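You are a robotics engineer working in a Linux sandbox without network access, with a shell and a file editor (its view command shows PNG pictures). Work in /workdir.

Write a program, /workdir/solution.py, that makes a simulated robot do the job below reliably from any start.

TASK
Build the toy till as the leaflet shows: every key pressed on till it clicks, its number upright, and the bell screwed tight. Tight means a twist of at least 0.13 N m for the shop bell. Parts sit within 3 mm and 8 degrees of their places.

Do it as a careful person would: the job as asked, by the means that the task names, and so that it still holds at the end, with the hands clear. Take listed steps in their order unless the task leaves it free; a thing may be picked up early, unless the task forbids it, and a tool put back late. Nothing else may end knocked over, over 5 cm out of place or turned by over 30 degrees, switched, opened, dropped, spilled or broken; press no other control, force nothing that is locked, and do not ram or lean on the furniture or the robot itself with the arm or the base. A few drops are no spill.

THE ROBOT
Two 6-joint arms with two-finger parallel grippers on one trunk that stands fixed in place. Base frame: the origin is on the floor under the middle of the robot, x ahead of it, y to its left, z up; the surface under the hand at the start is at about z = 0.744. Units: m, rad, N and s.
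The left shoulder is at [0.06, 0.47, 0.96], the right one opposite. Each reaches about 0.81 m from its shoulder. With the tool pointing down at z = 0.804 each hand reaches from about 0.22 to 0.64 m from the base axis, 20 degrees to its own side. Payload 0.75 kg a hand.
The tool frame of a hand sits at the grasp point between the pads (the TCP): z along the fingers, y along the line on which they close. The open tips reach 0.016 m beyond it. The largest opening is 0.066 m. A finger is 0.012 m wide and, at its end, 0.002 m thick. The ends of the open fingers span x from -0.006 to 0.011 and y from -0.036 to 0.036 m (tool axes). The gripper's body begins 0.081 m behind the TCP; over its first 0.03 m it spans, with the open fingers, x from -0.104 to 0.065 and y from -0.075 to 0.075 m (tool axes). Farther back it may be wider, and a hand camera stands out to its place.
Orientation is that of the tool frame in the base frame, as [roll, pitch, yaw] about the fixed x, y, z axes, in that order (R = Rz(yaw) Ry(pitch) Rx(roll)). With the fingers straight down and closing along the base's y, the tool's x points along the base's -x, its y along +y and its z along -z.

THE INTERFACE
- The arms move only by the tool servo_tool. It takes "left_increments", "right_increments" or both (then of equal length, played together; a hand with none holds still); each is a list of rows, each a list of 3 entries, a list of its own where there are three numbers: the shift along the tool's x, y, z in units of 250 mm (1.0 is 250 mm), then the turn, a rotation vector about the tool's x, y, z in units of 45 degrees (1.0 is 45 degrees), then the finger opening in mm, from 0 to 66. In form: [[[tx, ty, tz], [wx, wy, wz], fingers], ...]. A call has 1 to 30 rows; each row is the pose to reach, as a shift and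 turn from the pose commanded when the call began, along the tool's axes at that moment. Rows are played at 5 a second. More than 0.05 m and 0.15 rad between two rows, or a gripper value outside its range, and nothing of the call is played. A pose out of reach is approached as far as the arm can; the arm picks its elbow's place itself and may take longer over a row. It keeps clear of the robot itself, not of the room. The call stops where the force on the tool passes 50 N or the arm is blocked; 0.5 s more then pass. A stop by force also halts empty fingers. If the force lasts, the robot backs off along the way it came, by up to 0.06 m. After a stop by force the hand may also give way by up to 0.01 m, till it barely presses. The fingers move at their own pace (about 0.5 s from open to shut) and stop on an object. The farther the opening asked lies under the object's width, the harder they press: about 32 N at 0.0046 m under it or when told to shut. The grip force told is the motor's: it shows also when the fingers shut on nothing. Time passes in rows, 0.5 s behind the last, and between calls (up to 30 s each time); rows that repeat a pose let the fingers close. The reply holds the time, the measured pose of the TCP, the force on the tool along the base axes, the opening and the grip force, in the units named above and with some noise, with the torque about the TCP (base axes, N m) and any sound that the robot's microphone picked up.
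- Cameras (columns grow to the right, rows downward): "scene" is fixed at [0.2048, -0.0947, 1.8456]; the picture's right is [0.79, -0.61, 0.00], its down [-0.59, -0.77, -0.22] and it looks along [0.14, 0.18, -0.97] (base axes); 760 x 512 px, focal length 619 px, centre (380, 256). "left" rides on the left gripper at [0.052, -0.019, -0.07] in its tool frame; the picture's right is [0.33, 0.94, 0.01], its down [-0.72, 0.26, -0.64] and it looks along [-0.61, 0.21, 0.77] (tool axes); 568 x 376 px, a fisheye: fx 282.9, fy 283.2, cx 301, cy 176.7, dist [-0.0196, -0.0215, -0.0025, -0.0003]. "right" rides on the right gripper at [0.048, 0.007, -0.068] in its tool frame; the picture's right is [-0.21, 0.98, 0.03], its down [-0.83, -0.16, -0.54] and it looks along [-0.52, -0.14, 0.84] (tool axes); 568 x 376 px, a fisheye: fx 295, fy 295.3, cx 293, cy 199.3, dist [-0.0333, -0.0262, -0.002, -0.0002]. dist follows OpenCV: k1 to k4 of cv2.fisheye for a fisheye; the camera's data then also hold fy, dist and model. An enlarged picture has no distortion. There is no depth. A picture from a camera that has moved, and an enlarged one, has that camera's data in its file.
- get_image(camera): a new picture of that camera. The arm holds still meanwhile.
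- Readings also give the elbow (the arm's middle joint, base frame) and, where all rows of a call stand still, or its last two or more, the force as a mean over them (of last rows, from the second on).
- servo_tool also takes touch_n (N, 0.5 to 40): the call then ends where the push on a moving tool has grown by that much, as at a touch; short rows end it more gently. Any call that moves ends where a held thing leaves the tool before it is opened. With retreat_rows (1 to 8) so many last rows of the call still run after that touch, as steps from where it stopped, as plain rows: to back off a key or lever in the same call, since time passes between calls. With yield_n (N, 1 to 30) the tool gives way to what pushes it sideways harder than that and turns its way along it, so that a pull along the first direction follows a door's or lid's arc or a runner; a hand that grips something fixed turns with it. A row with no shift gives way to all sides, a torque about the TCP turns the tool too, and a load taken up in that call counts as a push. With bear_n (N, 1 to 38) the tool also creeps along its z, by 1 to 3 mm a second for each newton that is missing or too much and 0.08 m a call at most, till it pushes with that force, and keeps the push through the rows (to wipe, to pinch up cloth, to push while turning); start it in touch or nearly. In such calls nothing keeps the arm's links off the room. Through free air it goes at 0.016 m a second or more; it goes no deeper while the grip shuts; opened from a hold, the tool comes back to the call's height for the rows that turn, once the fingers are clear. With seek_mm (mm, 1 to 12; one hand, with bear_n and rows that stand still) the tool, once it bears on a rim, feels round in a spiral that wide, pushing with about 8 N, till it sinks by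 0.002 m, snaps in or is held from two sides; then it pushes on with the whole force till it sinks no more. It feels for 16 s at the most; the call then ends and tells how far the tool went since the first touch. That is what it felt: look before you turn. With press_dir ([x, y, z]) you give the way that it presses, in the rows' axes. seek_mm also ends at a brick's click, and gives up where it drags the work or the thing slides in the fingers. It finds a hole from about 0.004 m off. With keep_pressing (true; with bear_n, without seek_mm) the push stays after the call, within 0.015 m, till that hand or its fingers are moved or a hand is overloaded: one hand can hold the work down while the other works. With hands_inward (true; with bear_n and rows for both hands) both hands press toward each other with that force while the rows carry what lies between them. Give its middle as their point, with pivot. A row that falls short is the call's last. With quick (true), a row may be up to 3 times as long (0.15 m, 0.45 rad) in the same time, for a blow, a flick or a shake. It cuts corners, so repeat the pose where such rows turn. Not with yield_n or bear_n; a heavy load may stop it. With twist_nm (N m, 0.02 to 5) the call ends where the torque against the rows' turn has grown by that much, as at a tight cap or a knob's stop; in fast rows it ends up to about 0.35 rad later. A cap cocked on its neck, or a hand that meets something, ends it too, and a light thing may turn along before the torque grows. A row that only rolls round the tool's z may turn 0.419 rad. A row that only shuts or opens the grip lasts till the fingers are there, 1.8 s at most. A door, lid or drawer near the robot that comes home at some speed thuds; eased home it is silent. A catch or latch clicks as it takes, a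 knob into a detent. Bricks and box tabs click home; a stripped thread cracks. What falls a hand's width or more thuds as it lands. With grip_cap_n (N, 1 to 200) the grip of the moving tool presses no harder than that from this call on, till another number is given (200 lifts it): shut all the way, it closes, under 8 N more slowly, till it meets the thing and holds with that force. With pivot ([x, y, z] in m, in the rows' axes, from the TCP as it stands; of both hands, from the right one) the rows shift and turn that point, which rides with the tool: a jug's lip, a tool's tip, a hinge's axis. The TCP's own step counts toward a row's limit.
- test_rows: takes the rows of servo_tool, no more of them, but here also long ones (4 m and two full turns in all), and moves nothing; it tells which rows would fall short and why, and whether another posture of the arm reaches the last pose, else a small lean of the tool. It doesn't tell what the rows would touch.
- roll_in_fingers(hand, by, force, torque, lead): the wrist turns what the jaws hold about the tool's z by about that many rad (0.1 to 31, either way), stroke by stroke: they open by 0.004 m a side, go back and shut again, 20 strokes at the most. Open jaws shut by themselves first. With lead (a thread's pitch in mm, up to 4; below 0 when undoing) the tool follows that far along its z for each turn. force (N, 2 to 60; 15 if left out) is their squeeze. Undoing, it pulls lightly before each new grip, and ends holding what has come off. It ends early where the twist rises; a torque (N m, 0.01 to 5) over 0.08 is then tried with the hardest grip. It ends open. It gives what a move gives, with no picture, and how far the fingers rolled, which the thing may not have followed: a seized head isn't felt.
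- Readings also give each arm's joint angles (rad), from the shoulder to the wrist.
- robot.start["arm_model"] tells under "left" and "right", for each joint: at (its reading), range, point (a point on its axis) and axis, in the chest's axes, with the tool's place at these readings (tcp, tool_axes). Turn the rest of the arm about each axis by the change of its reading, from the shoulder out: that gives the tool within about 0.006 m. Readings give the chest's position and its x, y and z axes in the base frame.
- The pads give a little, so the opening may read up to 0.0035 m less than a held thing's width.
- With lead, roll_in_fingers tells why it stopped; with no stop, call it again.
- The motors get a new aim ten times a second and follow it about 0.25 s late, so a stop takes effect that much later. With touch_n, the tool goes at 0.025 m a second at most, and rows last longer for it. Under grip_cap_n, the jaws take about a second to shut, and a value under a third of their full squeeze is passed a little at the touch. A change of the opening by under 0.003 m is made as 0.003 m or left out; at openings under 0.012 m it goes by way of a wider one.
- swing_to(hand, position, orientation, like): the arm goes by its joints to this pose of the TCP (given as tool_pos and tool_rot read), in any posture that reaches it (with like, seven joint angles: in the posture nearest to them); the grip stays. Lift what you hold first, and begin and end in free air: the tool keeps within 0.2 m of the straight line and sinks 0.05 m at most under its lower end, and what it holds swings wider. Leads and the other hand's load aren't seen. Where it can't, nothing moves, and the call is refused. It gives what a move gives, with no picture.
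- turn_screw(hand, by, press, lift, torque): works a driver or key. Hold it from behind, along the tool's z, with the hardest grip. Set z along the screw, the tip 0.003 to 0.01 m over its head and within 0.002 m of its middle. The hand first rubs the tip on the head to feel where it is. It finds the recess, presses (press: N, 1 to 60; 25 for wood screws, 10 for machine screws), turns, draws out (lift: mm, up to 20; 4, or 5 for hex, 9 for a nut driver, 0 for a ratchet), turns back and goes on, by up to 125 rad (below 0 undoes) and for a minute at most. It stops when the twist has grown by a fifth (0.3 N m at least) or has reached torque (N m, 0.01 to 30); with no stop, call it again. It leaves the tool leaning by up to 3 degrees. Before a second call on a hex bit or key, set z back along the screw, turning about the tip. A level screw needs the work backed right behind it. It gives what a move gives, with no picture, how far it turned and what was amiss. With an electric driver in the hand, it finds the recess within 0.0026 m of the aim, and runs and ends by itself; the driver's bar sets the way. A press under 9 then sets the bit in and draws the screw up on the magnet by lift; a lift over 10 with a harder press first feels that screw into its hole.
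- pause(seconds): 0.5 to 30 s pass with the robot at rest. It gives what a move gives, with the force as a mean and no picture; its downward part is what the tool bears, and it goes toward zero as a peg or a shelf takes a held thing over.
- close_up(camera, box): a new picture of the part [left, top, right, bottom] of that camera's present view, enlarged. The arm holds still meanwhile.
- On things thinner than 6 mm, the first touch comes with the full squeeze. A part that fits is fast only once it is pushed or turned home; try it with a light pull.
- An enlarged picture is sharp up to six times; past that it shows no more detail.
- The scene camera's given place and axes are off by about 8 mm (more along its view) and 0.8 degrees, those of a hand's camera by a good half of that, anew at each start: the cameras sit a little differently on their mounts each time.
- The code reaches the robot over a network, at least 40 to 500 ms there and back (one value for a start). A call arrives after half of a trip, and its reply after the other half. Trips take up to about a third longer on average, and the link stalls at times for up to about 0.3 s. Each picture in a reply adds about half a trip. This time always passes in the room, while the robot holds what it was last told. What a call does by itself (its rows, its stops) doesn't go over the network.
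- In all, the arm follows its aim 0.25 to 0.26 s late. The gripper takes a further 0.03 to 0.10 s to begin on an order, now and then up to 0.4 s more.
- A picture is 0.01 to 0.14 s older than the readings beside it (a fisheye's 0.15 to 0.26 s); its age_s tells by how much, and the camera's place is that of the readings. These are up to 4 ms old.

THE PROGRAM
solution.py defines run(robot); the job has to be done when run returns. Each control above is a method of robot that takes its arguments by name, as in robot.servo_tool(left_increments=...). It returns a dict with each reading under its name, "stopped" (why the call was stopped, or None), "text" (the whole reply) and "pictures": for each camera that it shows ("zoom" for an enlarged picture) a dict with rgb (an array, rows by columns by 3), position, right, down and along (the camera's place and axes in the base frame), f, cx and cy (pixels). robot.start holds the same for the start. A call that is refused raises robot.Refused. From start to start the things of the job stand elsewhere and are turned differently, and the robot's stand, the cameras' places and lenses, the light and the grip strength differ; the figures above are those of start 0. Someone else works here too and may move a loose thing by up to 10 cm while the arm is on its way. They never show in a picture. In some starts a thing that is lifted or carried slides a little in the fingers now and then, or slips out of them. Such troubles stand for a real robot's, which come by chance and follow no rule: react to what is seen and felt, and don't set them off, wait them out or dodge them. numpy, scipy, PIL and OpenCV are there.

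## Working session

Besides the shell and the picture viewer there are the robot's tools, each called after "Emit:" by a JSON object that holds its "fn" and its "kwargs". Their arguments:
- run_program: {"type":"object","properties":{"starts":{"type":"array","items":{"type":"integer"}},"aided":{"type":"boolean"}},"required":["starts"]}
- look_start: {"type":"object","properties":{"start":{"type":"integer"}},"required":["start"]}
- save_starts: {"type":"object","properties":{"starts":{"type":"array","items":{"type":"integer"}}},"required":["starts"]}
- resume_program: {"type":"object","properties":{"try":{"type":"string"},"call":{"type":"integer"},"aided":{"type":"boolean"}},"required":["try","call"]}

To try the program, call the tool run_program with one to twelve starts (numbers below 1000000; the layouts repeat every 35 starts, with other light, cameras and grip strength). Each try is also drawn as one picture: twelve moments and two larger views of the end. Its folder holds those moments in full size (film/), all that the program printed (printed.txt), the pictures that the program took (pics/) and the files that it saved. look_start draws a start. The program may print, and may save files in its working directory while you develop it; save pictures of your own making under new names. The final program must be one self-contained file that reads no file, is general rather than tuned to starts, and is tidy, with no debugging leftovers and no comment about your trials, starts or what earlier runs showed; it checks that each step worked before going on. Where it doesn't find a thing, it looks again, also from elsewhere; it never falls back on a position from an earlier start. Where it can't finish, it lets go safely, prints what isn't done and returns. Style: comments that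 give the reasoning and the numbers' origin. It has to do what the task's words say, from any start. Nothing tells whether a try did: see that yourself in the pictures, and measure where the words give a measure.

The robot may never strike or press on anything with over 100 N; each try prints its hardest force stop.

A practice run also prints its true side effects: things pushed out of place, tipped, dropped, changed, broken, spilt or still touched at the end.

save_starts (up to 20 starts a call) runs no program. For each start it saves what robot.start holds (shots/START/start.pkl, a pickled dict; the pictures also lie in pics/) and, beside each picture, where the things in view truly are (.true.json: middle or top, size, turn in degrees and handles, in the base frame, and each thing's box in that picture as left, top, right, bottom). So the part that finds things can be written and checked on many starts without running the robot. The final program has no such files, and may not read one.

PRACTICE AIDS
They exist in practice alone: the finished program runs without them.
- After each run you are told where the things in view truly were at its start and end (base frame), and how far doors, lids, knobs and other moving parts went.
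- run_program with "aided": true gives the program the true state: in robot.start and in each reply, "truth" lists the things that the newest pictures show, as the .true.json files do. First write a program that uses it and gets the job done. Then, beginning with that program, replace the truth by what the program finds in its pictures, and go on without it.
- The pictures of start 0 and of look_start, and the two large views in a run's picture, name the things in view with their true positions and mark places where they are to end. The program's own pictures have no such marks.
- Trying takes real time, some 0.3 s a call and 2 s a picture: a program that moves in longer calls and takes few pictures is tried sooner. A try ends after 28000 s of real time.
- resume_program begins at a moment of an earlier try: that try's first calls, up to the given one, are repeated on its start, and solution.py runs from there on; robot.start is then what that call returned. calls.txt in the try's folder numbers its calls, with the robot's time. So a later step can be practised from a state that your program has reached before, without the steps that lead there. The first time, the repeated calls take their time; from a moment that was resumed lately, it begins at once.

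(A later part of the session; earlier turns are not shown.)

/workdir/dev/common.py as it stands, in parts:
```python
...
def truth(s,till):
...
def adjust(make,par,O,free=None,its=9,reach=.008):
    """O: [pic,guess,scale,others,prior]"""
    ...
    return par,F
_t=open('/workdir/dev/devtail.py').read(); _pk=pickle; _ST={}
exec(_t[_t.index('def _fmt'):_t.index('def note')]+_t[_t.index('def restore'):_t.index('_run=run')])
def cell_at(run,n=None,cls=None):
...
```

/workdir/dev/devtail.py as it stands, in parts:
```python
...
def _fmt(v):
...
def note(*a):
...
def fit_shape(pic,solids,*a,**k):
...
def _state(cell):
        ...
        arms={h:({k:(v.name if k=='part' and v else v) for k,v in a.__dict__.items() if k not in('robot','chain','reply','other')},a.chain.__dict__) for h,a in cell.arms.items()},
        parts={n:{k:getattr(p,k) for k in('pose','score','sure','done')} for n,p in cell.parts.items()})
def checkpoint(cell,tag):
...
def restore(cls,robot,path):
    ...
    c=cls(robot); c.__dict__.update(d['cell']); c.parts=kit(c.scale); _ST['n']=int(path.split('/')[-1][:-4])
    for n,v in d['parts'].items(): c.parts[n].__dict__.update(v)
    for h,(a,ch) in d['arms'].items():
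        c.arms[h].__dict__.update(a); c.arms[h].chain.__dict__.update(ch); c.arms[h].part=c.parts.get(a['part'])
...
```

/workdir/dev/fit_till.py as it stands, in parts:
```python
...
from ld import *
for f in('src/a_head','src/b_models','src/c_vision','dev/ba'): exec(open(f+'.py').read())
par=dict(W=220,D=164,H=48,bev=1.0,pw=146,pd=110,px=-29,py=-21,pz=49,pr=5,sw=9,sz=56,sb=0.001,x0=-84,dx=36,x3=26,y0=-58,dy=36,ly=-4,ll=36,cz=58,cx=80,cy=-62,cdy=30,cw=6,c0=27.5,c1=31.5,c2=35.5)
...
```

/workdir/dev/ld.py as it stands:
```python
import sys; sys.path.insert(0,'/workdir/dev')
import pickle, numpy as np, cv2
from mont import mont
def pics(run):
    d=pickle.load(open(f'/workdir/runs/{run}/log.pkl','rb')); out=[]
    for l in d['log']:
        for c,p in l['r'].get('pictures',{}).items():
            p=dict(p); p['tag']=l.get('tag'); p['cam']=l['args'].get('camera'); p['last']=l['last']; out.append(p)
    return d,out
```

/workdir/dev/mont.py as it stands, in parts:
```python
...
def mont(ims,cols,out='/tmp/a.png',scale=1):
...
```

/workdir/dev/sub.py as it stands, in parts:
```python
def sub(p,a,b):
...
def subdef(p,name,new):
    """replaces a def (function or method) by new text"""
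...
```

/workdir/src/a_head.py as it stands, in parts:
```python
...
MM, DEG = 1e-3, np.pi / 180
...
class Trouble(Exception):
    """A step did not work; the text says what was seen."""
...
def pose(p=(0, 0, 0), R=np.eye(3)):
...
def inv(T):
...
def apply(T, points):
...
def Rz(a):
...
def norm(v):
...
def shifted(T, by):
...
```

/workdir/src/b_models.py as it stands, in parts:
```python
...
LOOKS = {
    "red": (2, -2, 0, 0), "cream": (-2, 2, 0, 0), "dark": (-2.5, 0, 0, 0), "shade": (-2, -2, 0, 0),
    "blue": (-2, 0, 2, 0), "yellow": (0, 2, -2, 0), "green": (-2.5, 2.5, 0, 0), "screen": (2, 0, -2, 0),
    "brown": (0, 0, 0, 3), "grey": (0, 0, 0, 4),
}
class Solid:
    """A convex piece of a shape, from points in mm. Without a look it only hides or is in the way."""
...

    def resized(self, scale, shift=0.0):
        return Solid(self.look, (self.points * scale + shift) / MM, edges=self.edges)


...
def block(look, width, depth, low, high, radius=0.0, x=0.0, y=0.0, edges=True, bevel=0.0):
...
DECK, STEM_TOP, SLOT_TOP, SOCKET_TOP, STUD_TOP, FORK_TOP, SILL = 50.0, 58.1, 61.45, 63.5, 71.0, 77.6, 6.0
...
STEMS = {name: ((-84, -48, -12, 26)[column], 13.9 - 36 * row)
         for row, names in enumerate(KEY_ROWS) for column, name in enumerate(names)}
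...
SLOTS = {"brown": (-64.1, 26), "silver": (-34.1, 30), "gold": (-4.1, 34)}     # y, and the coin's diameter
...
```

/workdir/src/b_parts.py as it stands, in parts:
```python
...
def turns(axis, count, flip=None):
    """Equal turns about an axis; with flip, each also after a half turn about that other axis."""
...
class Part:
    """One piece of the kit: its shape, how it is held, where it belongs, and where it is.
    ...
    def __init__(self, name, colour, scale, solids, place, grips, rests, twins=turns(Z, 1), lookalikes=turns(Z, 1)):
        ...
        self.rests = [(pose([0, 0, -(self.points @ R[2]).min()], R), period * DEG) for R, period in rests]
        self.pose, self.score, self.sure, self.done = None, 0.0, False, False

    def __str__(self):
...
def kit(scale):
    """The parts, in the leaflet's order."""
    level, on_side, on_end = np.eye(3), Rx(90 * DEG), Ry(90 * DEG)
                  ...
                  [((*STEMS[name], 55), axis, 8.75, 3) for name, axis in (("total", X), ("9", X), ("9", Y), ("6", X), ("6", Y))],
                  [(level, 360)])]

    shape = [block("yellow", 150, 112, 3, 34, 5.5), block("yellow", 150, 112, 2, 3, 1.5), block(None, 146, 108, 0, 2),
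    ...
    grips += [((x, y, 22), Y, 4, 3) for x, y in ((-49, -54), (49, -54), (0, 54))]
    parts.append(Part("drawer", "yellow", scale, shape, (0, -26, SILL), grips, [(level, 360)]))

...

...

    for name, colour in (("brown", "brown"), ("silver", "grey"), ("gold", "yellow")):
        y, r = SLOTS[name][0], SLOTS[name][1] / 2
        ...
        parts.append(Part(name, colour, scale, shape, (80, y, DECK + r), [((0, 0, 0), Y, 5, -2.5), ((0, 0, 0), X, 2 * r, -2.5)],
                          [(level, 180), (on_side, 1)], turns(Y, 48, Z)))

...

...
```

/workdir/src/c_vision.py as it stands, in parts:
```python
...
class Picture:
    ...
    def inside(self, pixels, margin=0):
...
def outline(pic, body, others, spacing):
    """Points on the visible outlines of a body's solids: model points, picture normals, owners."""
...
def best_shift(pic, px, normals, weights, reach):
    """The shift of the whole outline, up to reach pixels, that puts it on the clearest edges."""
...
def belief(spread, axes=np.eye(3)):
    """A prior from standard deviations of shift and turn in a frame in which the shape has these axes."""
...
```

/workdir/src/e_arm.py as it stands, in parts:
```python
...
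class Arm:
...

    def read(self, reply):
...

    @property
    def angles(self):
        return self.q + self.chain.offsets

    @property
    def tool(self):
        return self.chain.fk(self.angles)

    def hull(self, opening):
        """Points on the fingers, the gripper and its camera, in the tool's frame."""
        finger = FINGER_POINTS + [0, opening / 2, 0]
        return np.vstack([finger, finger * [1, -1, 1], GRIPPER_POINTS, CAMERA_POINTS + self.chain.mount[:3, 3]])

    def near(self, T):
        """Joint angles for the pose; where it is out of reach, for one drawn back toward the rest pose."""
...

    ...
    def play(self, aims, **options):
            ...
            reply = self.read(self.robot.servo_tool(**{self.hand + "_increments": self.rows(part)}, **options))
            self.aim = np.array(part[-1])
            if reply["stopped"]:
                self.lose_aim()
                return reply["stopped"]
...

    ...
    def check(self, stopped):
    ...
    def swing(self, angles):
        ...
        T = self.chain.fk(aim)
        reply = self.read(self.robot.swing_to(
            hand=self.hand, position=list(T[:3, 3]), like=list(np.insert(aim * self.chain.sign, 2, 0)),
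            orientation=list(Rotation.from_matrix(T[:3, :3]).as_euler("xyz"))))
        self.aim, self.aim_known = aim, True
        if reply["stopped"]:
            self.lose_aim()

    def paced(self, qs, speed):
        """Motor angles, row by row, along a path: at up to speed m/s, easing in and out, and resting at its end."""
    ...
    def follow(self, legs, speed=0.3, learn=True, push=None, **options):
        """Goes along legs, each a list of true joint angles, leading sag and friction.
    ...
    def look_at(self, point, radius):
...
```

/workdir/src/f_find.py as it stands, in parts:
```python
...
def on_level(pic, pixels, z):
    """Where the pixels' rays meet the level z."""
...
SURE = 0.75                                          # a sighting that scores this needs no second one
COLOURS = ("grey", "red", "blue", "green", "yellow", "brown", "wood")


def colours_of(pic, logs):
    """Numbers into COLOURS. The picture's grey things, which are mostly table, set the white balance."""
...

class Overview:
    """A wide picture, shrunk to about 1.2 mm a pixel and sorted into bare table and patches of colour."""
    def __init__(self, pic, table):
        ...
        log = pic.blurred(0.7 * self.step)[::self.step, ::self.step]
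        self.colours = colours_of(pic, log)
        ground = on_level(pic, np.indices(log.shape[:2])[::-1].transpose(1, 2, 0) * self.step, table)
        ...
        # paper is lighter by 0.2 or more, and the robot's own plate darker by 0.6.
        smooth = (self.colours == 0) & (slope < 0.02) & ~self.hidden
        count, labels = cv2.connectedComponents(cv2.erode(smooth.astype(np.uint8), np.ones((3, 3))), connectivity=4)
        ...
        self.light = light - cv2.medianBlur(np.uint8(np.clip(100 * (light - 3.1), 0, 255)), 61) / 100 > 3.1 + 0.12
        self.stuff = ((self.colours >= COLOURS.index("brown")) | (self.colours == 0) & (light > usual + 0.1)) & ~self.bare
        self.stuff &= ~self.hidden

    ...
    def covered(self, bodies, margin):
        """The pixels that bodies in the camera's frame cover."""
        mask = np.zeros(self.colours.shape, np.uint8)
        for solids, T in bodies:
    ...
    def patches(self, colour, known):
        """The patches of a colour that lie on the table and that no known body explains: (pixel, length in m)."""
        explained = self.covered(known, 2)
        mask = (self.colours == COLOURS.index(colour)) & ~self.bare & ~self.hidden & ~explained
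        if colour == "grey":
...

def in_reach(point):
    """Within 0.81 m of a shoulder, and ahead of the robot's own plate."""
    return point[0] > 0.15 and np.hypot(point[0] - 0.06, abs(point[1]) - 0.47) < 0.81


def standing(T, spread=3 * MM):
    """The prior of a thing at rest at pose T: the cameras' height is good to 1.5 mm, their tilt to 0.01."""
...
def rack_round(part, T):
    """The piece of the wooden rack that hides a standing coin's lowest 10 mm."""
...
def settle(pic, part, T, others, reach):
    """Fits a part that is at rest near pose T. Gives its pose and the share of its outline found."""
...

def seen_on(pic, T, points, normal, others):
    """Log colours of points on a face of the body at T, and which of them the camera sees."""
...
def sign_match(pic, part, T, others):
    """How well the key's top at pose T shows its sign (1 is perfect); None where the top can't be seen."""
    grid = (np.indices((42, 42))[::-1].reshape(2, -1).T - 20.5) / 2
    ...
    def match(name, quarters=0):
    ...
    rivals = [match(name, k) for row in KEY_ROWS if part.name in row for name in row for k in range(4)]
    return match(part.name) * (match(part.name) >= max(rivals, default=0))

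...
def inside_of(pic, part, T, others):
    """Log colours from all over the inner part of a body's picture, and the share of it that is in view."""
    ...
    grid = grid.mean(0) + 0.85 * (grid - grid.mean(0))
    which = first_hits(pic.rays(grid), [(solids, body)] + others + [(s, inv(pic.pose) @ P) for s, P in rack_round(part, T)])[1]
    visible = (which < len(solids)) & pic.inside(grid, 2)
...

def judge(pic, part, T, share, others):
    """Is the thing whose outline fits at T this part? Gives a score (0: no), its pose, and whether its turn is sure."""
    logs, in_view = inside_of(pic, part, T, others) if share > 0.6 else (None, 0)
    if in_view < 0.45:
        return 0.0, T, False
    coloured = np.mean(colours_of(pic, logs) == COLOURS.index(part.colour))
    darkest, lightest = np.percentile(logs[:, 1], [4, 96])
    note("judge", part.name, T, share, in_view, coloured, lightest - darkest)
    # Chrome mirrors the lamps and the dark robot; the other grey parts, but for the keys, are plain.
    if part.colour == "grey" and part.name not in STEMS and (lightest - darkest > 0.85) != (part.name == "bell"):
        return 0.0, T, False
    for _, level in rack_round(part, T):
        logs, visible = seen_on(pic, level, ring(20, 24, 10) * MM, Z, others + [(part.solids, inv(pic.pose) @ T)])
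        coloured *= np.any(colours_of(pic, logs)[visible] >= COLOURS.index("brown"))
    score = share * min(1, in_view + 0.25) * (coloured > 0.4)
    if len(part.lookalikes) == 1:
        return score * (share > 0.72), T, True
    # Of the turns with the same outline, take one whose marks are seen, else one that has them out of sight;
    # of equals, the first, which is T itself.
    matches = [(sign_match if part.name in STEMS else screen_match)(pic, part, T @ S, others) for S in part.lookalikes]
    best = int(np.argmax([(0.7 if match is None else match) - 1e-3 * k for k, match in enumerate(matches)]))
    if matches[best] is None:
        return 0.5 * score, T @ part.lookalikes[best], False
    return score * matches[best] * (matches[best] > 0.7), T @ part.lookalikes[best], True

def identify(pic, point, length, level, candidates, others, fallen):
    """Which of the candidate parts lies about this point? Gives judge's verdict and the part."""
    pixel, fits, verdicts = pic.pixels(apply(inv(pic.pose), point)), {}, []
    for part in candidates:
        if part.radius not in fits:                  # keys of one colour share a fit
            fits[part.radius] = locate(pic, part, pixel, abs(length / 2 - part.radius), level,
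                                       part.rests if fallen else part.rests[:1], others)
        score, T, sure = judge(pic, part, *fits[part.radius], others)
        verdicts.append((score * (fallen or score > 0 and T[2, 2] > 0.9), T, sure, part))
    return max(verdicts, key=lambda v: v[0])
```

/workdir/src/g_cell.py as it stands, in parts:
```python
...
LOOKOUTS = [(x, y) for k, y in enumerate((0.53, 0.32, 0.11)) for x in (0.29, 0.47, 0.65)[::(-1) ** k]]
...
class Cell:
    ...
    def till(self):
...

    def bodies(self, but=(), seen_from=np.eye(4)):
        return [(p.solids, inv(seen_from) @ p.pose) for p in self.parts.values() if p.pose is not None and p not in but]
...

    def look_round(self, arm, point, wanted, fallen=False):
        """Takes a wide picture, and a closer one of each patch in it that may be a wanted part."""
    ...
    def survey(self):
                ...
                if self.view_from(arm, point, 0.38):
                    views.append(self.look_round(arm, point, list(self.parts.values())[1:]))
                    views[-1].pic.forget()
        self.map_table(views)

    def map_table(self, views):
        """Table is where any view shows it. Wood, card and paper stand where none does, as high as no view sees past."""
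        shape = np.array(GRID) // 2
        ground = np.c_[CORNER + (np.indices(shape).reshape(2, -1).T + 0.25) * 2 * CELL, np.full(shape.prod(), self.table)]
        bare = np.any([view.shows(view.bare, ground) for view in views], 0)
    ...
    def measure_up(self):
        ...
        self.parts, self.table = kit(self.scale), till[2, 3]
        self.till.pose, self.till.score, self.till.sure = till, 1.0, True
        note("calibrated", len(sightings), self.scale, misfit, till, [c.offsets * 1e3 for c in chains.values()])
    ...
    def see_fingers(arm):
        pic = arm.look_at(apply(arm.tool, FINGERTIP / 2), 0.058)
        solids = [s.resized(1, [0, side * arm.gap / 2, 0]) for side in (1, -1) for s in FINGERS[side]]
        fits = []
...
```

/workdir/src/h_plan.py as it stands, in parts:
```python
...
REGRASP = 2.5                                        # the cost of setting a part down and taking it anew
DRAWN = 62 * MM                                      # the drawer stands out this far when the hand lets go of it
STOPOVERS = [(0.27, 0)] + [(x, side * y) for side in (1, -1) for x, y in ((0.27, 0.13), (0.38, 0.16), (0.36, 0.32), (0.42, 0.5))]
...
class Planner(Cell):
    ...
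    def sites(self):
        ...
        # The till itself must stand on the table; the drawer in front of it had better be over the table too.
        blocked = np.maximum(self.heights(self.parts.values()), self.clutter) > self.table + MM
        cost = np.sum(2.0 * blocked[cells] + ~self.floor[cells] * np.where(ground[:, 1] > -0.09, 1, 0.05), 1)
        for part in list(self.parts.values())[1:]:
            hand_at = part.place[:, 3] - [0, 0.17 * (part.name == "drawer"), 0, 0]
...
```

View /tmp/a.png

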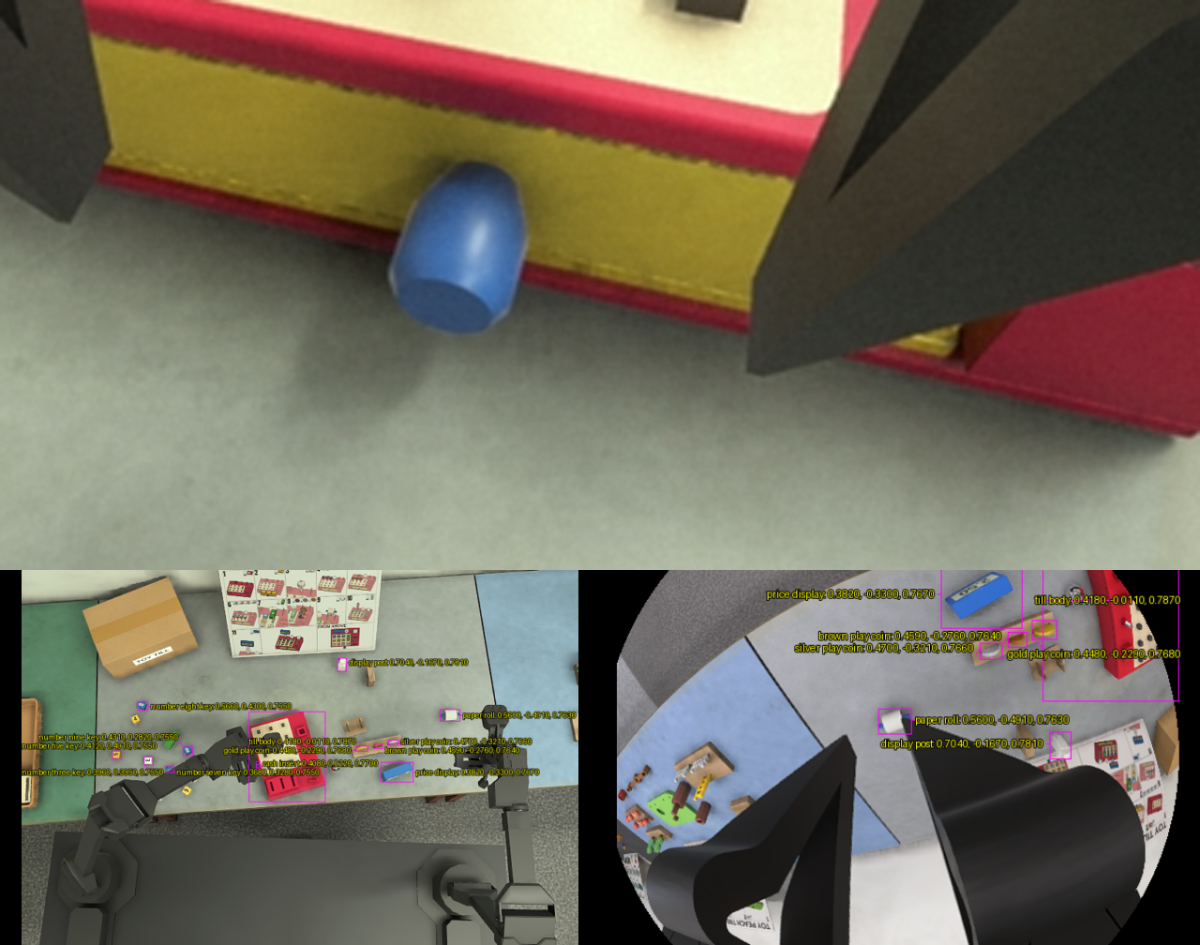

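```bash
cd /workdir && export OMP_NUM_THREADS=1 && cp -r src old/src_ctx4 && python3 - <<'E'
exec(open('dev/sub.py').read())
# ---- models
sub('b_models','"screen": (2, 0, -2, 0)','"wood": (3, 0, -3, 0)')
sub('b_models','''    def resized(self, scale, shift=0.0):
        return Solid(self.look, (self.points * scale + shift) / MM, edges=self.edges)''','''    def resized(self, scale):
        return Solid(self.look, self.points * scale / MM, edges=self.edges)

    def moved(self, T):
        return Solid(self.look, apply(T, self.points) / MM, edges=self.edges)''')
sub('g_cell','s.resized(1, [0, side * arm.gap / 2, 0])','s.moved(pose([0, side * arm.gap / 2, 0]))')
sub('b_parts','''        self.pose, self.score, self.sure, self.done = None, 0.0, False, False
''','''        self.done = self.clicked = False
        self.lose()

    def lose(self):
        """pose: where it is; score: how good that sighting was; on: the rack or the till, if it rides on one."""
        self.pose, self.score, self.on = None, 0.0, None
''')
sub('b_parts','''    """The parts, in the leaflet's order."""''','''    """The till, the rack in which the coins come, and then the pieces in the leaflet's order."""''')
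sub('b_parts','''                  [(level, 360)])]
''','''                  [(level, 360)]),
             Part("rack", "wood", scale, [block("wood", 150, 40, 0, 14, 3, bevel=1)], (0, 0, 0), [], [(level, 180)])]
''')
sub('b_parts','(0, -26, SILL)','(0, -24, SILL)')
sub('b_parts','''("gold", "yellow")''','''("gold", "brown")''')
sub('b_parts','[(level, 180), (on_side, 1)], turns(Y, 48, Z)','[(on_side, 1), (level, 180)], turns(Y, 48, Z)')
# ---- arm
sub('e_arm','''            self.aim = np.array(part[-1])
''','''            self.aim = np.array(part[-1])
            self.aim_known &= "out of reach" not in reply["text"]
''')
sub('e_arm','''        reply = self.read(self.robot.swing_to(
            hand=self.hand, position=list(T[:3, 3]), like=list(np.insert(aim * self.chain.sign, 2, 0)),
            orientation=list(Rotation.from_matrix(T[:3, :3]).as_euler("xyz"))))
''','''        try:
            reply = self.read(self.robot.swing_to(
                hand=self.hand, position=list(T[:3, 3]), like=list(np.insert(aim * self.chain.sign, 2, 0)),
                orientation=list(Rotation.from_matrix(T[:3, :3]).as_euler("xyz"))))
        except self.robot.Refused:
            self.check(self.follow([[angles]], 0.1))
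            return
''')
# ---- find
s=open('src/f_find.py').read()
s=s[:s.index('def standing(')]+'''def settle(pic, solids, T, others, reach, tilt=0.01):
    """Fits a shape that is at rest near pose T. Gives its pose and the share of its outline found.

    The cameras' height is good to 1.5 mm and their tilt to 0.01 rad, so a level thing is held to that.
    """
    radius = max(norm(solid.points[:, :2]).max() for solid in solids)
    for slack in (0.8 * MM, 0.3 * MM):
        spread = max(reach, 3 * MM)
        prior = belief([spread, spread, 1.5 * MM + tilt * radius, tilt, tilt, min(spread / radius, 0.2)], T)
        fit = fit_shape(pic, solids, inv(pic.pose) @ T, prior, reach, others, slack)
        T, reach = pic.pose @ fit.T, 1.5 * MM
    return T, fit.share


def locate(pic, part, pixel, reach, level, rests, others):
    """The best fit of a part that lies on a level, in any of these ways, about this pixel."""
    back, guesses = inv(pic.pose), []
    for rest, period in rests:
        for yaw in np.arange(0, period - 1e-3, 15 * DEG):
            T = pose([0, 0, level], Rz(yaw)) @ rest
            middle = apply(T, part.middle)
            T = shifted(T, on_level(pic, pixel, middle[2]) - middle)
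            per_m = pic.f / (back @ T)[2, 3]
            points, normals, owners = outline(pic, (part.solids, back @ T), others, max(3, part.radius * per_m / 10))
            if len(points) >= 12:
                looks = np.array([LOOKS[part.solids[k].look] for k in owners])
                shift, _, score = best_shift(pic, pic.pixels(apply(back @ T, points)), normals, looks,
                                             max(reach, min(0.6 * part.radius, 0.03)) * per_m)
                guesses.append((score, shifted(T, on_level(pic, pixel + shift, middle[2]) - on_level(pic, pixel, middle[2]))))
    fits = [settle(pic, part.solids, T, others, 0.15 * part.radius) for _, T in sorted(guesses, key=lambda g: -g[0])[:3]]
    return max(fits, key=lambda f: f[1], default=(None, 0))


'''+s[s.index('def seen_on('):]
open('src/f_find.py','w').write(s)
sub('f_find','''    return match(part.name) * (match(part.name) >= max(rivals, default=0))''','''    return match(part.name) if match(part.name) >= max(rivals, default=0) else -max(rivals, default=0)''')
sub('f_find','''shows its sign (1 is perfect); None where the top can't be seen."""''','''shows its sign (1 is perfect, below 0 another sign); None where it can't be seen."""''')
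sub('f_find','''[(solids, body)] + others + [(s, inv(pic.pose) @ P) for s, P in rack_round(part, T)])[1]''','''[(solids, body)] + others)[1]''')
sub('f_find','''COLOURS = ("grey", "red", "blue", "green", "yellow", "brown", "wood")''','''GREY, RED, BLUE, GREEN, YELLOW, TAN = range(6)
# What each colour may look like: in some light, brass and copper can't be told from wood.
TINTS = {"grey": [GREY], "blue": [BLUE], "green": [GREEN], "yellow": [YELLOW], "wood": [YELLOW, TAN], "brown": [YELLOW, TAN]}''')
subdef('f_find','colours_of','''
def tints_of(pic, logs):
    """Sorts log colours into tints. The picture's grey things, which are mostly table, set the white balance."""
    tint = (pic.log - pic.log[..., 1:2])[::8, ::8].reshape(-1, 3)
    greys = tint[(norm(tint) < 0.2) & (pic.log[::8, ::8, 1].ravel() > 4.3)]
    r, g, b = np.moveaxis(logs - (np.median(greys, 0) if len(greys) > 200 else 0), -1, 0)
    return np.select([(r - g > 0.72) & (g - b < 0.3), (b - r > 0.35) & (b - g > 0.12), (g - r > 0.25) & (g > b),
                      (g - b > 0.55) & (g - b > 1.8 * (r - g)), (r - g > 0.32) | (r - b > 0.25)], [RED, BLUE, GREEN, YELLOW, TAN], GREY)
''')
sub('f_find','self.colours = colours_of(pic, log)','self.tints = tints_of(pic, log)')
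sub('f_find','smooth = (self.colours == 0)','smooth = (self.tints == GREY)')
sub('f_find','''        self.stuff = ((self.colours >= COLOURS.index("brown")) | (self.colours == 0) & (light > usual + 0.1)) & ~self.bare
        self.stuff &= ~self.hidden''','''        self.stuff = ((self.tints == TAN) | (self.tints == GREY) & (light > usual + 0.1)) & ~self.bare & ~self.hidden''')
sub('f_find','np.zeros(self.colours.shape, np.uint8)','np.zeros(self.tints.shape, np.uint8)')
sub('f_find','mask = (self.colours == COLOURS.index(colour)) &','mask = np.isin(self.tints, TINTS[colour]) &')
sub('f_find','''

def in_reach(point):''','''
    def unexplained(self, known):
        """Pixels, 2 cm apart, on anything at all that has table beside it and that no known body explains."""
        pitch = round(0.02 * self.per_m)
        other = cv2.blur(np.float32(~self.bare & ~self.hidden & ~self.covered(known, 3)), (pitch, pitch)) > 0.3
        beside = cv2.blur(np.float32(self.bare), (3 * pitch, 3 * pitch)) > 0.15
        pixels = np.argwhere((other & beside)[::pitch, ::pitch])[:, ::-1] * pitch * self.step
        return [pixel for pixel in pixels if in_reach(on_level(self.pic, pixel, self.table + 0.015))]


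def in_reach(point):''')
subdef('f_find','judge','''
def judge(pic, part, T, share, others):
    """Is the thing whose outline fits at T this part? Gives a score (0: no; up to 0.5: which way round isn't seen) and its pose."""
    logs, in_view = inside_of(pic, part, T, others) if share > 0.6 else (None, 0)
    if in_view < 0.45:
        return 0.0, T
    coloured = np.isin(tints_of(pic, logs), TINTS[part.colour]).mean()
    mottle = np.ptp(np.percentile(logs[:, 1], [4, 96]))
    note("judge", part.name, T, share, in_view, coloured, mottle)
    # Chrome mirrors the lamps and the dark robot; the post and the roll are plain.
    if coloured < 0.4 or (part.name == "bell" and mottle < 0.6) or (part.name in ("post", "roll") and mottle > 0.95):
        return 0.0, T
    score = share * min(1, in_view + 0.25)
    if len(part.lookalikes) == 1:
        return score * (share > 0.72), T
    # Of the turns with the same outline, take one whose marks are seen, else one that has them out of sight;
    # of equals, the first, which is T itself.
    matches = [(sign_match if part.name in STEMS else screen_match)(pic, part, T @ S, others) for S in part.lookalikes]
    best = int(np.argmax([(0.7 if match is None else match) - 1e-3 * k for k, match in enumerate(matches)]))
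    if matches[best] is None:
        return 0.5 * score * (min(match or 0 for match in matches) > -0.75), T @ part.lookalikes[best]
    return score * matches[best] * (matches[best] > 0.7), T @ part.lookalikes[best]
''')
subdef('f_find','identify','''
def identify(pic, point, length, level, candidates, others, fallen):
    """Which of the candidate parts lies about this point? Gives judge's verdict and the part."""
    pixel, fits, verdicts = pic.pixels(apply(inv(pic.pose), point)), {}, []
    for part in candidates:
        if part.radius not in fits:                  # keys of one colour share a fit
            fits[part.radius] = locate(pic, part, pixel, abs(length / 2 - part.radius), level,
                                       part.rests if fallen else part.rests[:1], others)
        score, T = judge(pic, part, *fits[part.radius], others)
        verdicts.append((score * (fallen or score > 0 and T[2, 2] > 0.9), T, part))
    return max(verdicts, key=lambda v: v[0])


def coin_in_rack(pic, coin, rack, others):
    """The coin's best fit in the rack's three slots, which are 47.5 mm apart and 10 deep. Its size tells it from the others."""
    lift = SLOTS[coin.name][1] / 2 + 4
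    fits = [fit_shape(pic, coin.solids, inv(pic.pose) @ rack @ pose(np.array([x, 0, lift]) * MM * coin.scale),
                      belief([MM, 0.5 * MM, 0.3 * MM, 0.05, 0.001, 0.02]), MM, others, 0.3 * MM) for x in (-47.5, 0, 47.5)]
    fit = max(fits, key=lambda f: f.share)
    note("coin", coin.name, [f.share for f in fits])
    return fit.share * (fit.share > 0.6 and inside_of(pic, coin, pic.pose @ fit.T, others)[1] > 0.6), pic.pose @ fit.T
''')
# ---- cell
sub('g_cell','''    def bodies(self''','''    @property
    def pieces(self):
        return list(self.parts.values())[2:]

    def put(self, carrier, T):
        """Notes a new pose of a thing, and of what rides on it."""
        for part in self.pieces:
            if part.on is carrier:
                part.pose = T @ inv(carrier.pose) @ part.pose
        carrier.pose = T

    def bodies(self''')
subdef('g_cell','look_round','''
    def examine(self, arm, spot, length, candidates, fallen):
        """Takes a close picture of a spot, and notes a candidate that is seen there better than it was before."""
        pic = arm.look_at(spot, 1.6 * max(part.radius for part in candidates) + 0.015)
        others = self.hiding(pic, [part for part in self.parts.values() if part.score < SURE])
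        score, T, part = identify(pic, spot, length, self.table, candidates, others, fallen)
        note("identify", spot, length, part.name, score)
        if part.name == "rack" and score:            # the rack counts as found when its coins are
            part.pose, coins = T, [self.parts[name] for name in SLOTS]
            for coin in coins:
                if coin.on is not self.till:
                    score, P = coin_in_rack(pic, coin, T, others + [(part.solids, inv(pic.pose) @ T)])
                    if score > coin.score:
                        coin.pose, coin.score, coin.on = P, score, part
            part.score = min(coin.score for coin in coins) - 0.1
        elif score > part.score:
            part.pose, part.score, part.on = T, score, None

    def look_round(self, arm, point, wanted, fallen=False):
        """Takes a wide picture, and a closer one of each patch in it that may be a wanted part."""
        view = Overview(arm.look_at(point, 0.18), self.table)
        for colour in ("yellow", "blue", "green", "wood", "brown", "grey"):
            open_ = [part for part in wanted if part.score < SURE]
            for pixel, length in list(view.patches(colour, self.bodies(open_, view.pic.pose))):
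                candidates = [part for part in open_ if part.colour == colour and part.score < SURE
                              and (1.2 if colour == "wood" else 0.4) * part.radius < length < 2 * part.radius + 0.025]
                if candidates:
                    self.examine(arm, on_level(view.pic, pixel, self.table + 0.015), length, candidates, fallen)
        return view

    def comb(self, arm, view, part):
        """Tries the part's outline on everything unexplained in a wide picture, whatever its colour."""
        others = self.hiding(view.pic, [part])
        fits = [locate(view.pic, part, pixel, 0.015, self.table, part.rests, others) for pixel in view.unexplained(others)]
        for T, share in sorted(fits, key=lambda f: -f[1])[:4]:
            if share > 0.6 and part.score < SURE:
                self.examine(arm, apply(T, part.middle), 2 * part.radius, [part], True)

    def find(self, part, near=None):
        """Looks for a part: from several sides about a point, or about a doubtful sighting; else all over the table."""
        wanted = [part]
        if part.name in SLOTS:
            wanted.append(self.parts["rack"])
            wanted[1].score = 0.0

        def look(point, *stance):
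            arm = self.nearest_arm(point)
            if part.score < SURE and self.view_from(arm, point, *stance):
                view = self.look_round(arm, point, wanted, True)
                if part.pose is None:
                    self.comb(arm, view, part)

        def circle_round(point):
            for distance, spin, side, lean in ((0.34, 0, 0, -10), (0.24, 70, 20, 10), (0.24, -70, -20, 10), (0.24, 150, 0, -15)):
                look(point if part.pose is None else part.pose[:3, 3], distance, spin * DEG, side * DEG, lean * DEG)

        points = [np.array([x, y * side, self.table]) for side in (1, -1) for x, y in LOOKOUTS]
        if near is not None:
            points.sort(key=lambda point: norm(point - near))
            circle_round(np.r_[near[:2], self.table])
        for point in points:
            if part.pose is None:
                look(point, 0.3, 40 * DEG)
                if part.pose is not None:
                    circle_round(point)
        note("find", part.name, part.score, part.pose)
        if part.pose is None:
            raise Trouble(f"the {part} is not to be found")
''')
sub('g_cell','self.look_round(arm, point, list(self.parts.values())[1:])','self.look_round(arm, point, [p for p in self.parts.values() if p.name not in SLOTS])')
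sub('g_cell','''        self.map_table(views)
''','''        self.map_table(views)
        checkpoint(self, "surveyed")
        for part in self.pieces:
            if part.score < SURE:
                self.find(part, None if part.pose is None else part.pose[:3, 3])
''')
sub('g_cell','self.till.pose, self.till.score, self.till.sure = till, 1.0, True','self.till.pose, self.till.score = till, 1.0')
# ---- plan
sub('h_plan','self.heights(self.parts.values())','self.heights([self.till, *self.pieces])')
sub('h_plan','for part in list(self.parts.values())[1:]:','for part in self.pieces:')
sub('h_plan','DRAWN = 62 * MM','DRAWN = 64 * MM')
# ---- harness
sub('/workdir/dev/devtail.py',"{k:getattr(p,k) for k in('pose','score','sure','done')}","{**{k:getattr(p,k) for k in('pose','score','clicked','done')},'on':p.on and p.on.name}")
sub('/workdir/dev/devtail.py',"c.parts[n].__dict__.update(v)\n","c.parts[n].__dict__.update(v); c.parts[n].on=c.parts.get(v.get('on'))\n")
E
cat dev/t_find.py; python3 - <<'E'
import json,glob,collections
C=collections.Counter()
for f in glob.glob('/workdir/shots/*/pics/*scene.true.json'):
    for t in json.load(open(f))['things']: C[t.get('tilt')]+=1
print(C)
E
```

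```text
exec(open('/workdir/dev/common.py').read())
out=[]; J=[]
def note(*a): J.append((p.n,)+a)
for s in(4,13,10,30):
    run=f'009_start{s}'; st,cp=start_of(run); K=kit(cp['scale']); K['till'].pose=cp['till']; TR=truth(s,cp['till']); t0=time.time(); src={}; J=[]
    for p in looks(run)[-18:]:
        before={k:q.score for k,q in K.items()}
        notice(Overview(p,cp['table']),list(K.values()),list(K.values())[1:],False)
        for k,q in K.items():
            if q.score!=before[k]: src[k]=p
    txt=[]
    for k,q in list(K.items())[1:]:
        if q.pose is None: txt.append(f'{k}:MISSING'); out.append(np.zeros((90,90,3),np.uint8)); continue
        e=''
        if k in TR:
            d=norm((apply(q.pose,q.middle)-TR[k][:3,3])[:2])*1e3; a=wrap(yaw_of(q.pose)-yaw_of(TR[k]),{'post':90,'roll':180,'gold':180,'silver':180,'brown':180}.get(k,360)*DEG)/DEG
            if d>7 or abs(a)>4: e=f'(!{d:.0f}mm {a:.0f}deg)'
        txt.append(f'{k}:{q.score:.2f}{e}')
        p=src[k]; T=inv(p.pose)@q.pose; im=p.rgb.copy()
        for u in p.pixels(apply(T,outline(p,(q.solids,T),[],4)[0])): im[int(round(u[1])),int(round(u[0]))]=(255,0,0)
        r=int(q.radius*2.6*p.f/T[2,3]); out.append(cv2.resize(cv2.getRectSubPix(im,(r,r),tuple(p.pixels(apply(T,q.middle)))),(90,90))[::-1,::-1])
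    print(s,'%.0fs'%(time.time()-t0),*txt)
    for j in J:
        if j[2] in sys.argv[1:]: print('   ',j[0],j[2],j[3][:3,3]*1e3,*['%.2f'%v for v in j[4:]])
mont(out,19)
Counter({0: 560})
```

```bash
cd /workdir && export OMP_NUM_THREADS=1 && cat > dev/t_find.py <<'E'
# replays the survey's wide pictures of runs (no close-ups): t_find.py RUN.. 
exec(open('/workdir/dev/common.py').read())
out=[]
def note(*a):
    if a[0]=='coin' or a[0]=='judge' and a[1]=='rack': J.append(' '.join(_fmt(v) for v in a[1:4]))
for run in sys.argv[1:]:
    run=run.replace('_','_start'); c=cell_at(run); J=[]
    for p in list(c.parts.values())[1:]: p.lose()
    L=looks(run); W=[p for a,p in zip(L,L[1:]) if norm((a.pose-p.pose)[:3,3])>0.01][-18:]
    class A: look_at=lambda s,*a:p
    t0=time.time(); src=None
    for p in W:
        b=[c.parts[n].score for n in SLOTS]
        c.look_round(A(),None,[q for q in c.parts.values() if q.name not in SLOTS])
        if b!=[c.parts[n].score for n in SLOTS]: src=p
    TR=truth(int(run.split('start')[1])%35,c.till.pose)
    for q in c.pieces:
        if q.pose is None:
            for p in W:
                if q.pose is None: c.comb(A(),Overview(p,c.table),q)
            print('combed',q.name)
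    print(run,'%.0fs'%(time.time()-t0),*[f'{q.name}:{q.score:.2f}'+('' if q.pose is None or q.name not in TR or norm((apply(q.pose,q.middle)-TR[q.name][:3,3])[:2])<.007 else '!!') for q in c.parts.values()])
    print('   ',' | '.join(J[:12]))
    if src:
        p=src; im=p.rgb.copy(); r=c.parts['rack']
        for q in [r]+[c.parts[n] for n in SLOTS if c.parts[n].pose is not None]:
            T=inv(p.pose)@q.pose
            for u in p.pixels(apply(T,outline(p,(q.solids,T),c.hiding(p,[q]),5)[0])): im[int(round(u[1])),int(round(u[0]))]=(255,0,0)
        T=inv(p.pose)@r.pose; k=int(.19*p.f/T[2,3]); out.append(cv2.resize(cv2.getRectSubPix(im,(k,k),tuple(p.pixels(T[:3,3]))),(380,380))[::-1,::-1])
mont(out,3)
E
python3 dev/t_find.py 010_44 010_50 010_57 010_30 010_10 010_40
```

```text
010_start44 6s till:1.00 rack:0.90 drawer:0.87 bell:0.75 7:0.93 8:0.95!! 9:0.87 4:0.97 5:0.97 6:0.91 1:0.94!! 2:0.95 3:0.88 0:0.95 total:0.81 brown:1.00 silver:1.00 gold:1.00 roll:1.00 post:0.77!! display:1.00
    rack <838.0 298.9 747.4 y11.3 t0.1> 0.69 | rack <456.5 -282.3 750.3 y102.6 t0.8> 1 | brown [0.93 1 0.81] | silver [1 0.88 0.89] | gold [0.94 0.79 1]
010_start50 6s till:1.00 rack:0.78 drawer:0.88 bell:0.76 7:0.95 8:0.92 9:0.91 4:0.71 5:0.95 6:0.89 1:0.82 2:0.96 3:0.94 0:0.88 total:0.86 brown:0.88!! silver:0.95!! gold:1.00 roll:1.00 post:0.90 display:1.00
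    rack <539.7 361.0 734.6 y84.9 t0.0> 0.6 | rack <456.7 -382.4 740.9 y79.3 t0.1> 1 | brown [0.88 0.88 0] | silver [0.94 0.95 0] | gold [1 0.67 0]
combed 3
combed brown
combed post
010_start57 151s till:1.00 rack:-0.10 drawer:0.75 bell:0.73 7:0.95 8:0.93 9:0.91 4:0.93 5:0.96 6:0.91 1:0.94 2:0.83 3:0.36!! 0:0.67 total:0.83 brown:0.80!! silver:0.88 gold:0.93 roll:0.90 post:0.94!! display:1.00
    rack <345.9 -373.3 743.8 y93.5 t0.1> 1 | brown [0 0 0] | silver [0 0.86 0] | gold [0.93 0.56 0] | rack <346.9 -372.6 742.3 y93.4 t0.1> 0.98 | brown [0 0 0] | silver [0 0 0.88] | gold [0 0.5 0.88] | rack <346.0 -372.0 743.1 y93.4 t0.2> 1 | brown [0 0 0] | silver [0 0 0] | gold [0.87 0.62 0]
combed bell
010_start30 47s till:1.00 rack:0.84 drawer:0.84 bell:0.80 7:0.92 8:0.91 9:0.91 4:0.92 5:0.85 6:0.82 1:0.91 2:0.94 3:0.96 0:0.93 total:0.80 brown:1.00 silver:1.00!! gold:0.94!! roll:1.00 post:0.90 display:0.78
    rack <500.3 328.3 748.6 y0.9 t0.1> 0.68 | rack <763.3 287.2 748.8 y-3.9 t0.0> 0.81 | brown [0 0 0] | silver [0 0 0] | gold [0 0 0] | rack <287.1 -294.5 752.1 y80.5 t1.0> 1 | brown [0.87 1 0.86] | silver [1 1 1] | gold [0.89 0.78 0.94]
combed bell
010_start10 17s till:1.00 rack:0.77 drawer:0.76 bell:0.84 7:0.98 8:0.85 9:0.92 4:0.88 5:0.80 6:0.91 1:0.77 2:0.69 3:0.78 0:0.95 total:0.83 brown:0.87!! silver:0.95!! gold:0.96 roll:0.91 post:0.97 display:0.98
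    rack <692.4 457.7 741.8 y95.4 t0.0> 0.68 | rack <437.8 -361.3 747.2 y109.2 t0.4> 1 | brown [0.87 0.72 0] | silver [0.95 0.79 0] | gold [0.96 0.7 0]
010_start40 6s till:1.00 rack:0.83 drawer:0.76 bell:1.00 7:0.95 8:0.95 9:0.94 4:0.82 5:0.96 6:0.87 1:0.91 2:0.79 3:0.82 0:0.76 total:0.80 brown:0.93 silver:1.00 gold:0.94 roll:1.00 post:0.96 display:1.00
    rack <725.4 503.5 746.7 y81.0 t0.0> 0.7 | rack <344.1 -237.1 748.8 y100.1 t0.1> 1 | brown [0 0 0.71] | silver [0.73 0.73 1] | gold [0.94 0.53 0.72] | rack <343.4 -237.8 749.0 y99.9 t0.1> 1 | brown [0 0 0] | silver [0 0 0] | gold [0 0 0] | rack <343.3 -237.5 751.3 y100.0 t0.3> 1 | brown [0 0.93 0] | silver [0 0.82 0.83]
```

View /tmp/a.png

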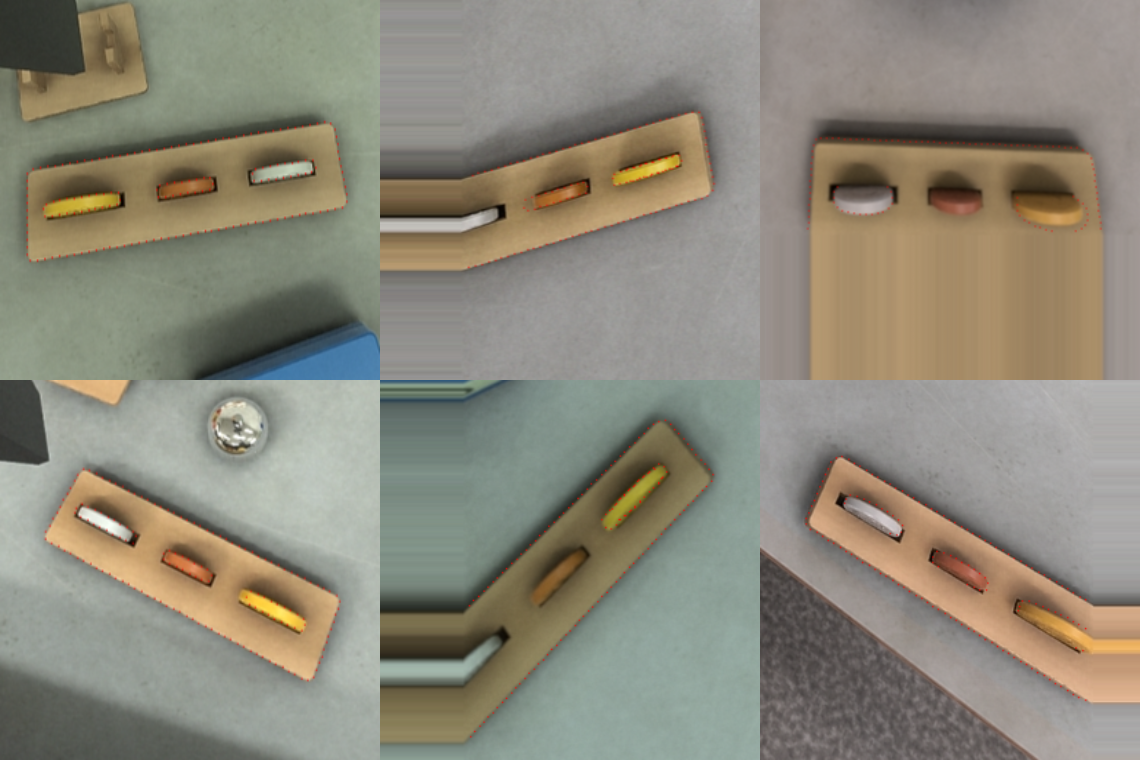

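```bash
cd /workdir && export OMP_NUM_THREADS=1 && python3 - <<'E'
exec(open('/workdir/dev/common.py').read())
for run,g in (('010_start44',(456.5,-282.3,102.6)),('010_start30',(287,-294.5,80.5)),('010_start50',(456.7,-382.4,79.3)),('010_start10',(437.8,-361.3,109.2))):
    c=cell_at(run); O=[]; T=pose([g[0]*MM,g[1]*MM,c.table],Rz(g[2]*DEG))
    for p in looks(run,60):
        if p.hand=='right' and p.inside(p.pixels(apply(inv(p.pose)@T,c.parts['rack'].points))).all(): O.append([p,inv(p.pose)@T,c.scale,p.fingers,belief([.004,.004,.0007,.005,.005,.05])])
    print(run,round(c.scale,3),len(O),end=' ')
    adjust(lambda p:[block('wood',p.w,p.d,0,p.h,3,bevel=.5)],dict(w=150,d=40,h=14),O,reach=.004)
E
```

```text
010_start44 1.007 2 0.22 w=151.21(0.40) d=41.46(0.23) h=11.53(0.53) [100  95]
010_start30 0.953 1 0.21 w=150.37(0.47) d=41.25(0.25) h=14.32(0.67) [100]
010_start50 0.935 2 0.22 w=151.66(0.40) d=41.19(0.25) h=12.39(0.55) [100  96]
010_start10 1.028 2 0.26 w=151.71(0.40) d=41.59(0.22) h=10.03(0.56) [ 99 100]
```

```bash
cd /workdir && export OMP_NUM_THREADS=1 && python3 - <<'E'
exec(open('dev/sub.py').read())
sub('b_parts','block("wood", 150, 40, 0, 14, 3, bevel=1)','block("wood", 151.3, 41.4, 0, 13, 3, bevel=0.5)')
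subdef('f_find','coin_in_rack','''
def coins_in_rack(pic, parts, T, others):
    """The coins seen in the slots of the rack at pose T, as (coin, score, pose). The slots are 47.5 mm apart.

    Against the rack's own wood, in whatever light, copper is redder, silver bluer and brass yellower.
    """
    rack = parts["rack"]
    logs, visible = seen_on(pic, T, np.array([(x, y, 13) for x in (-70, -24, 24, 70) for y in (-15, 15)]) * MM * rack.scale, Z, others)
    others = others + [(rack.solids, inv(pic.pose) @ T)]
    for x in (-47.5, 0, 47.5) if visible.sum() > 3 else ():
        places = {name: T @ pose(np.array([x, 0, size / 2 + 4]) * MM * rack.scale) for name, (_, size) in SLOTS.items()}
        inner, in_view = inside_of(pic, parts["brown"], places["brown"], others)
        if in_view > 0.6:
            r, g, b = np.median(inner, 0) - np.median(logs[visible], 0)
            contrast, name = max((2 * (r - g), "brown"), (b - r, "silver"), (g - b - max(r - g, 0), "gold"))
            fit = fit_shape(pic, parts[name].solids, inv(pic.pose) @ places[name],
                            belief([2 * MM, 0.7 * MM, 0.5 * MM, 0.05, 0.001, 0.02]), 2 * MM, others, 0.3 * MM)
            note("coin", name, [contrast, r, g, b], fit.share)
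            if contrast > 0.12 and r > -0.6 and fit.share > 0.6:
                yield parts[name], fit.share, pic.pose @ fit.T
''')
sub('g_cell','''        if part.name == "rack" and score:            # the rack counts as found when its coins are
            part.pose, coins = T, [self.parts[name] for name in SLOTS]
            for coin in coins:
                if coin.on is not self.till:
                    score, P = coin_in_rack(pic, coin, T, others + [(part.solids, inv(pic.pose) @ T)])
                    if score > coin.score:
                        coin.pose, coin.score, coin.on = P, score, part
            part.score = min(coin.score for coin in coins) - 0.1
''','''        if part.name == "rack":                      # the rack counts as found when its coins are
            for coin, share, P in coins_in_rack(pic, self.parts, T, others) if score > 0.85 else ():
                if share > coin.score and coin.on is not self.till:
                    coin.pose, coin.score, coin.on, part.pose = P, share, part, T
            part.score = min(self.parts[name].score for name in SLOTS)
''')
sub('g_cell','[part for part in self.parts.values() if part.score < SURE])','[p for p in self.parts.values() if p.score < SURE or p.on in candidates])')
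sub('/workdir/dev/t_find.py',"<.007 else '!!')","<.007 else '!%.0f'%(1e3*norm((apply(q.pose,q.middle)-TR[q.name][:3,3])[:2])))")
sub('/workdir/dev/t_find.py',"        if q.pose is None:\n            for p in W:","        if q.pose is None and 0:\n            for p in W:")
E
python3 dev/t_find.py 010_44 010_50 010_57 010_30 010_10 010_40
```

```text
010_start44 6s till:1.00 rack:0.93 drawer:0.87 bell:0.75 7:0.93 8:0.95!8 9:0.87 4:0.97 5:0.97 6:0.91 1:0.94!9 2:0.95 3:0.88 0:0.95 total:0.81 brown:0.93 silver:1.00 gold:1.00 roll:1.00 post:0.77!474 display:1.00
    rack <838.5 299.7 747.5 y11.3 t0.1> 0.69 | rack <456.8 -281.7 746.3 y102.6 t0.1> 1 | silver [0.35 0.06 0.23 0.42] 1 | brown [0.57 -0.12 -0.4 -0.69] 0.93 | gold [0.65 0.15 0.13 -0.54] 1
010_start50 5s till:1.00 rack:0.88 drawer:0.88 bell:0.76 7:0.95 8:0.92 9:0.91 4:0.71 5:0.95 6:0.89 1:0.82 2:0.96 3:0.94 0:0.88 total:0.86 brown:0.88 silver:1.00 gold:1.00 roll:1.00 post:0.90 display:1.00
    rack <540.3 360.4 734.8 y84.9 t0.1> 0.62 | rack <456.8 -380.6 733.6 y79.3 t0.1> 1 | gold [0.75 0.14 0.16 -0.59] 1 | brown [0.53 -0.11 -0.38 -0.79] 0.88 | rack <455.5 -382.0 734.7 y79.5 t0.2> 1 | gold [0.83 0.05 0.04 -0.8] 1 | brown [0.57 -0.13 -0.41 -0.88] 0.86 | silver [0.37 0.03 0.15 0.4] 1
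010_start57 8s till:1.00 rack:0.00 drawer:0.75 bell:0.73 7:0.95 8:0.93 9:0.91 4:0.93 5:0.96 6:0.91 1:0.94 2:0.83 3:0.00 0:0.67 total:0.83 brown:0.86!46 silver:1.00 gold:0.00 roll:0.90 post:0.00 display:1.00
    rack <347.1 -371.8 739.2 y93.4 t0.0> 1 | brown [0.23 0.04 -0.08 -0.37] 0 | brown [0.6 -0.19 -0.48 -0.42] 0 | rack <345.7 -373.0 739.9 y93.3 t0.0> 0.98 | brown [0.27 -0.33 -0.46 -0.74] 0.86 | brown [0.65 -0.32 -0.64 -0.6] 0 | silver [0.33 -0.33 -0.26 -0] 1 | rack <347.1 -372.6 739.1 y93.4 t0.1> 1 | brown [0.24 0.04 -0.08 -0.4] 0 | brown [0.62 -0.19 -0.5 -0.47] 0 | silver [0.41 0.04 0.14 0.45] 0
010_start30 7s till:1.00 rack:1.00 drawer:0.84 bell:0.00 7:0.92 8:0.91 9:0.91 4:0.92 5:0.85 6:0.82 1:0.91 2:0.94 3:0.96 0:0.93 total:0.80 brown:1.00 silver:1.00 gold:1.00 roll:1.00 post:0.90 display:0.78
    rack <501.0 327.7 748.6 y0.9 t0.1> 0.68 | rack <764.0 287.8 748.8 y-3.9 t0.1> 0.78 | rack <287.5 -294.1 747.9 y80.5 t0.1> 1 | gold [0.64 0.15 0.16 -0.49] 1 | brown [0.57 -0.09 -0.37 -0.55] 1 | silver [0.48 0.07 0.27 0.55] 1
010_start10 9s till:1.00 rack:0.93 drawer:0.76 bell:0.00 7:0.98 8:0.85 9:0.92 4:0.88 5:0.80 6:0.91 1:0.77 2:0.69 3:0.78 0:0.95 total:0.83 brown:0.93 silver:1.00 gold:1.00 roll:0.91 post:0.97 display:0.98
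    rack <693.1 457.2 741.8 y95.3 t0.0> 0.69 | rack <438.1 -359.1 740.0 y109.2 t0.1> 1 | gold [0.67 0.2 0.23 -0.45] 1 | brown [0.47 -0.03 -0.26 -0.55] 0.88 | rack <437.9 -360.5 740.8 y109.2 t0.1> 1 | gold [0.65 0.11 0.11 -0.54] 0.94 | brown [0.49 -0.11 -0.35 -0.64] 0.93 | silver [0.39 0.07 0.23 0.45] 1
010_start40 6s till:1.00 rack:1.00 drawer:0.76 bell:1.00 7:0.95 8:0.95 9:0.94 4:0.82 5:0.96 6:0.87 1:0.91 2:0.79 3:0.82 0:0.76 total:0.80 brown:1.00 silver:1.00 gold:1.00 roll:1.00 post:0.96 display:1.00
    rack <727.1 509.6 746.8 y80.9 t0.0> 0.71 | rack <342.9 -236.0 744.0 y100.0 t0.5> 0.98 | gold [0.25 -0.36 -0.48 -0.84] 1 | brown [0.61 -0.37 -0.67 -0.68] 1 | silver [0.35 -0.3 -0.16 0.04] 1
```

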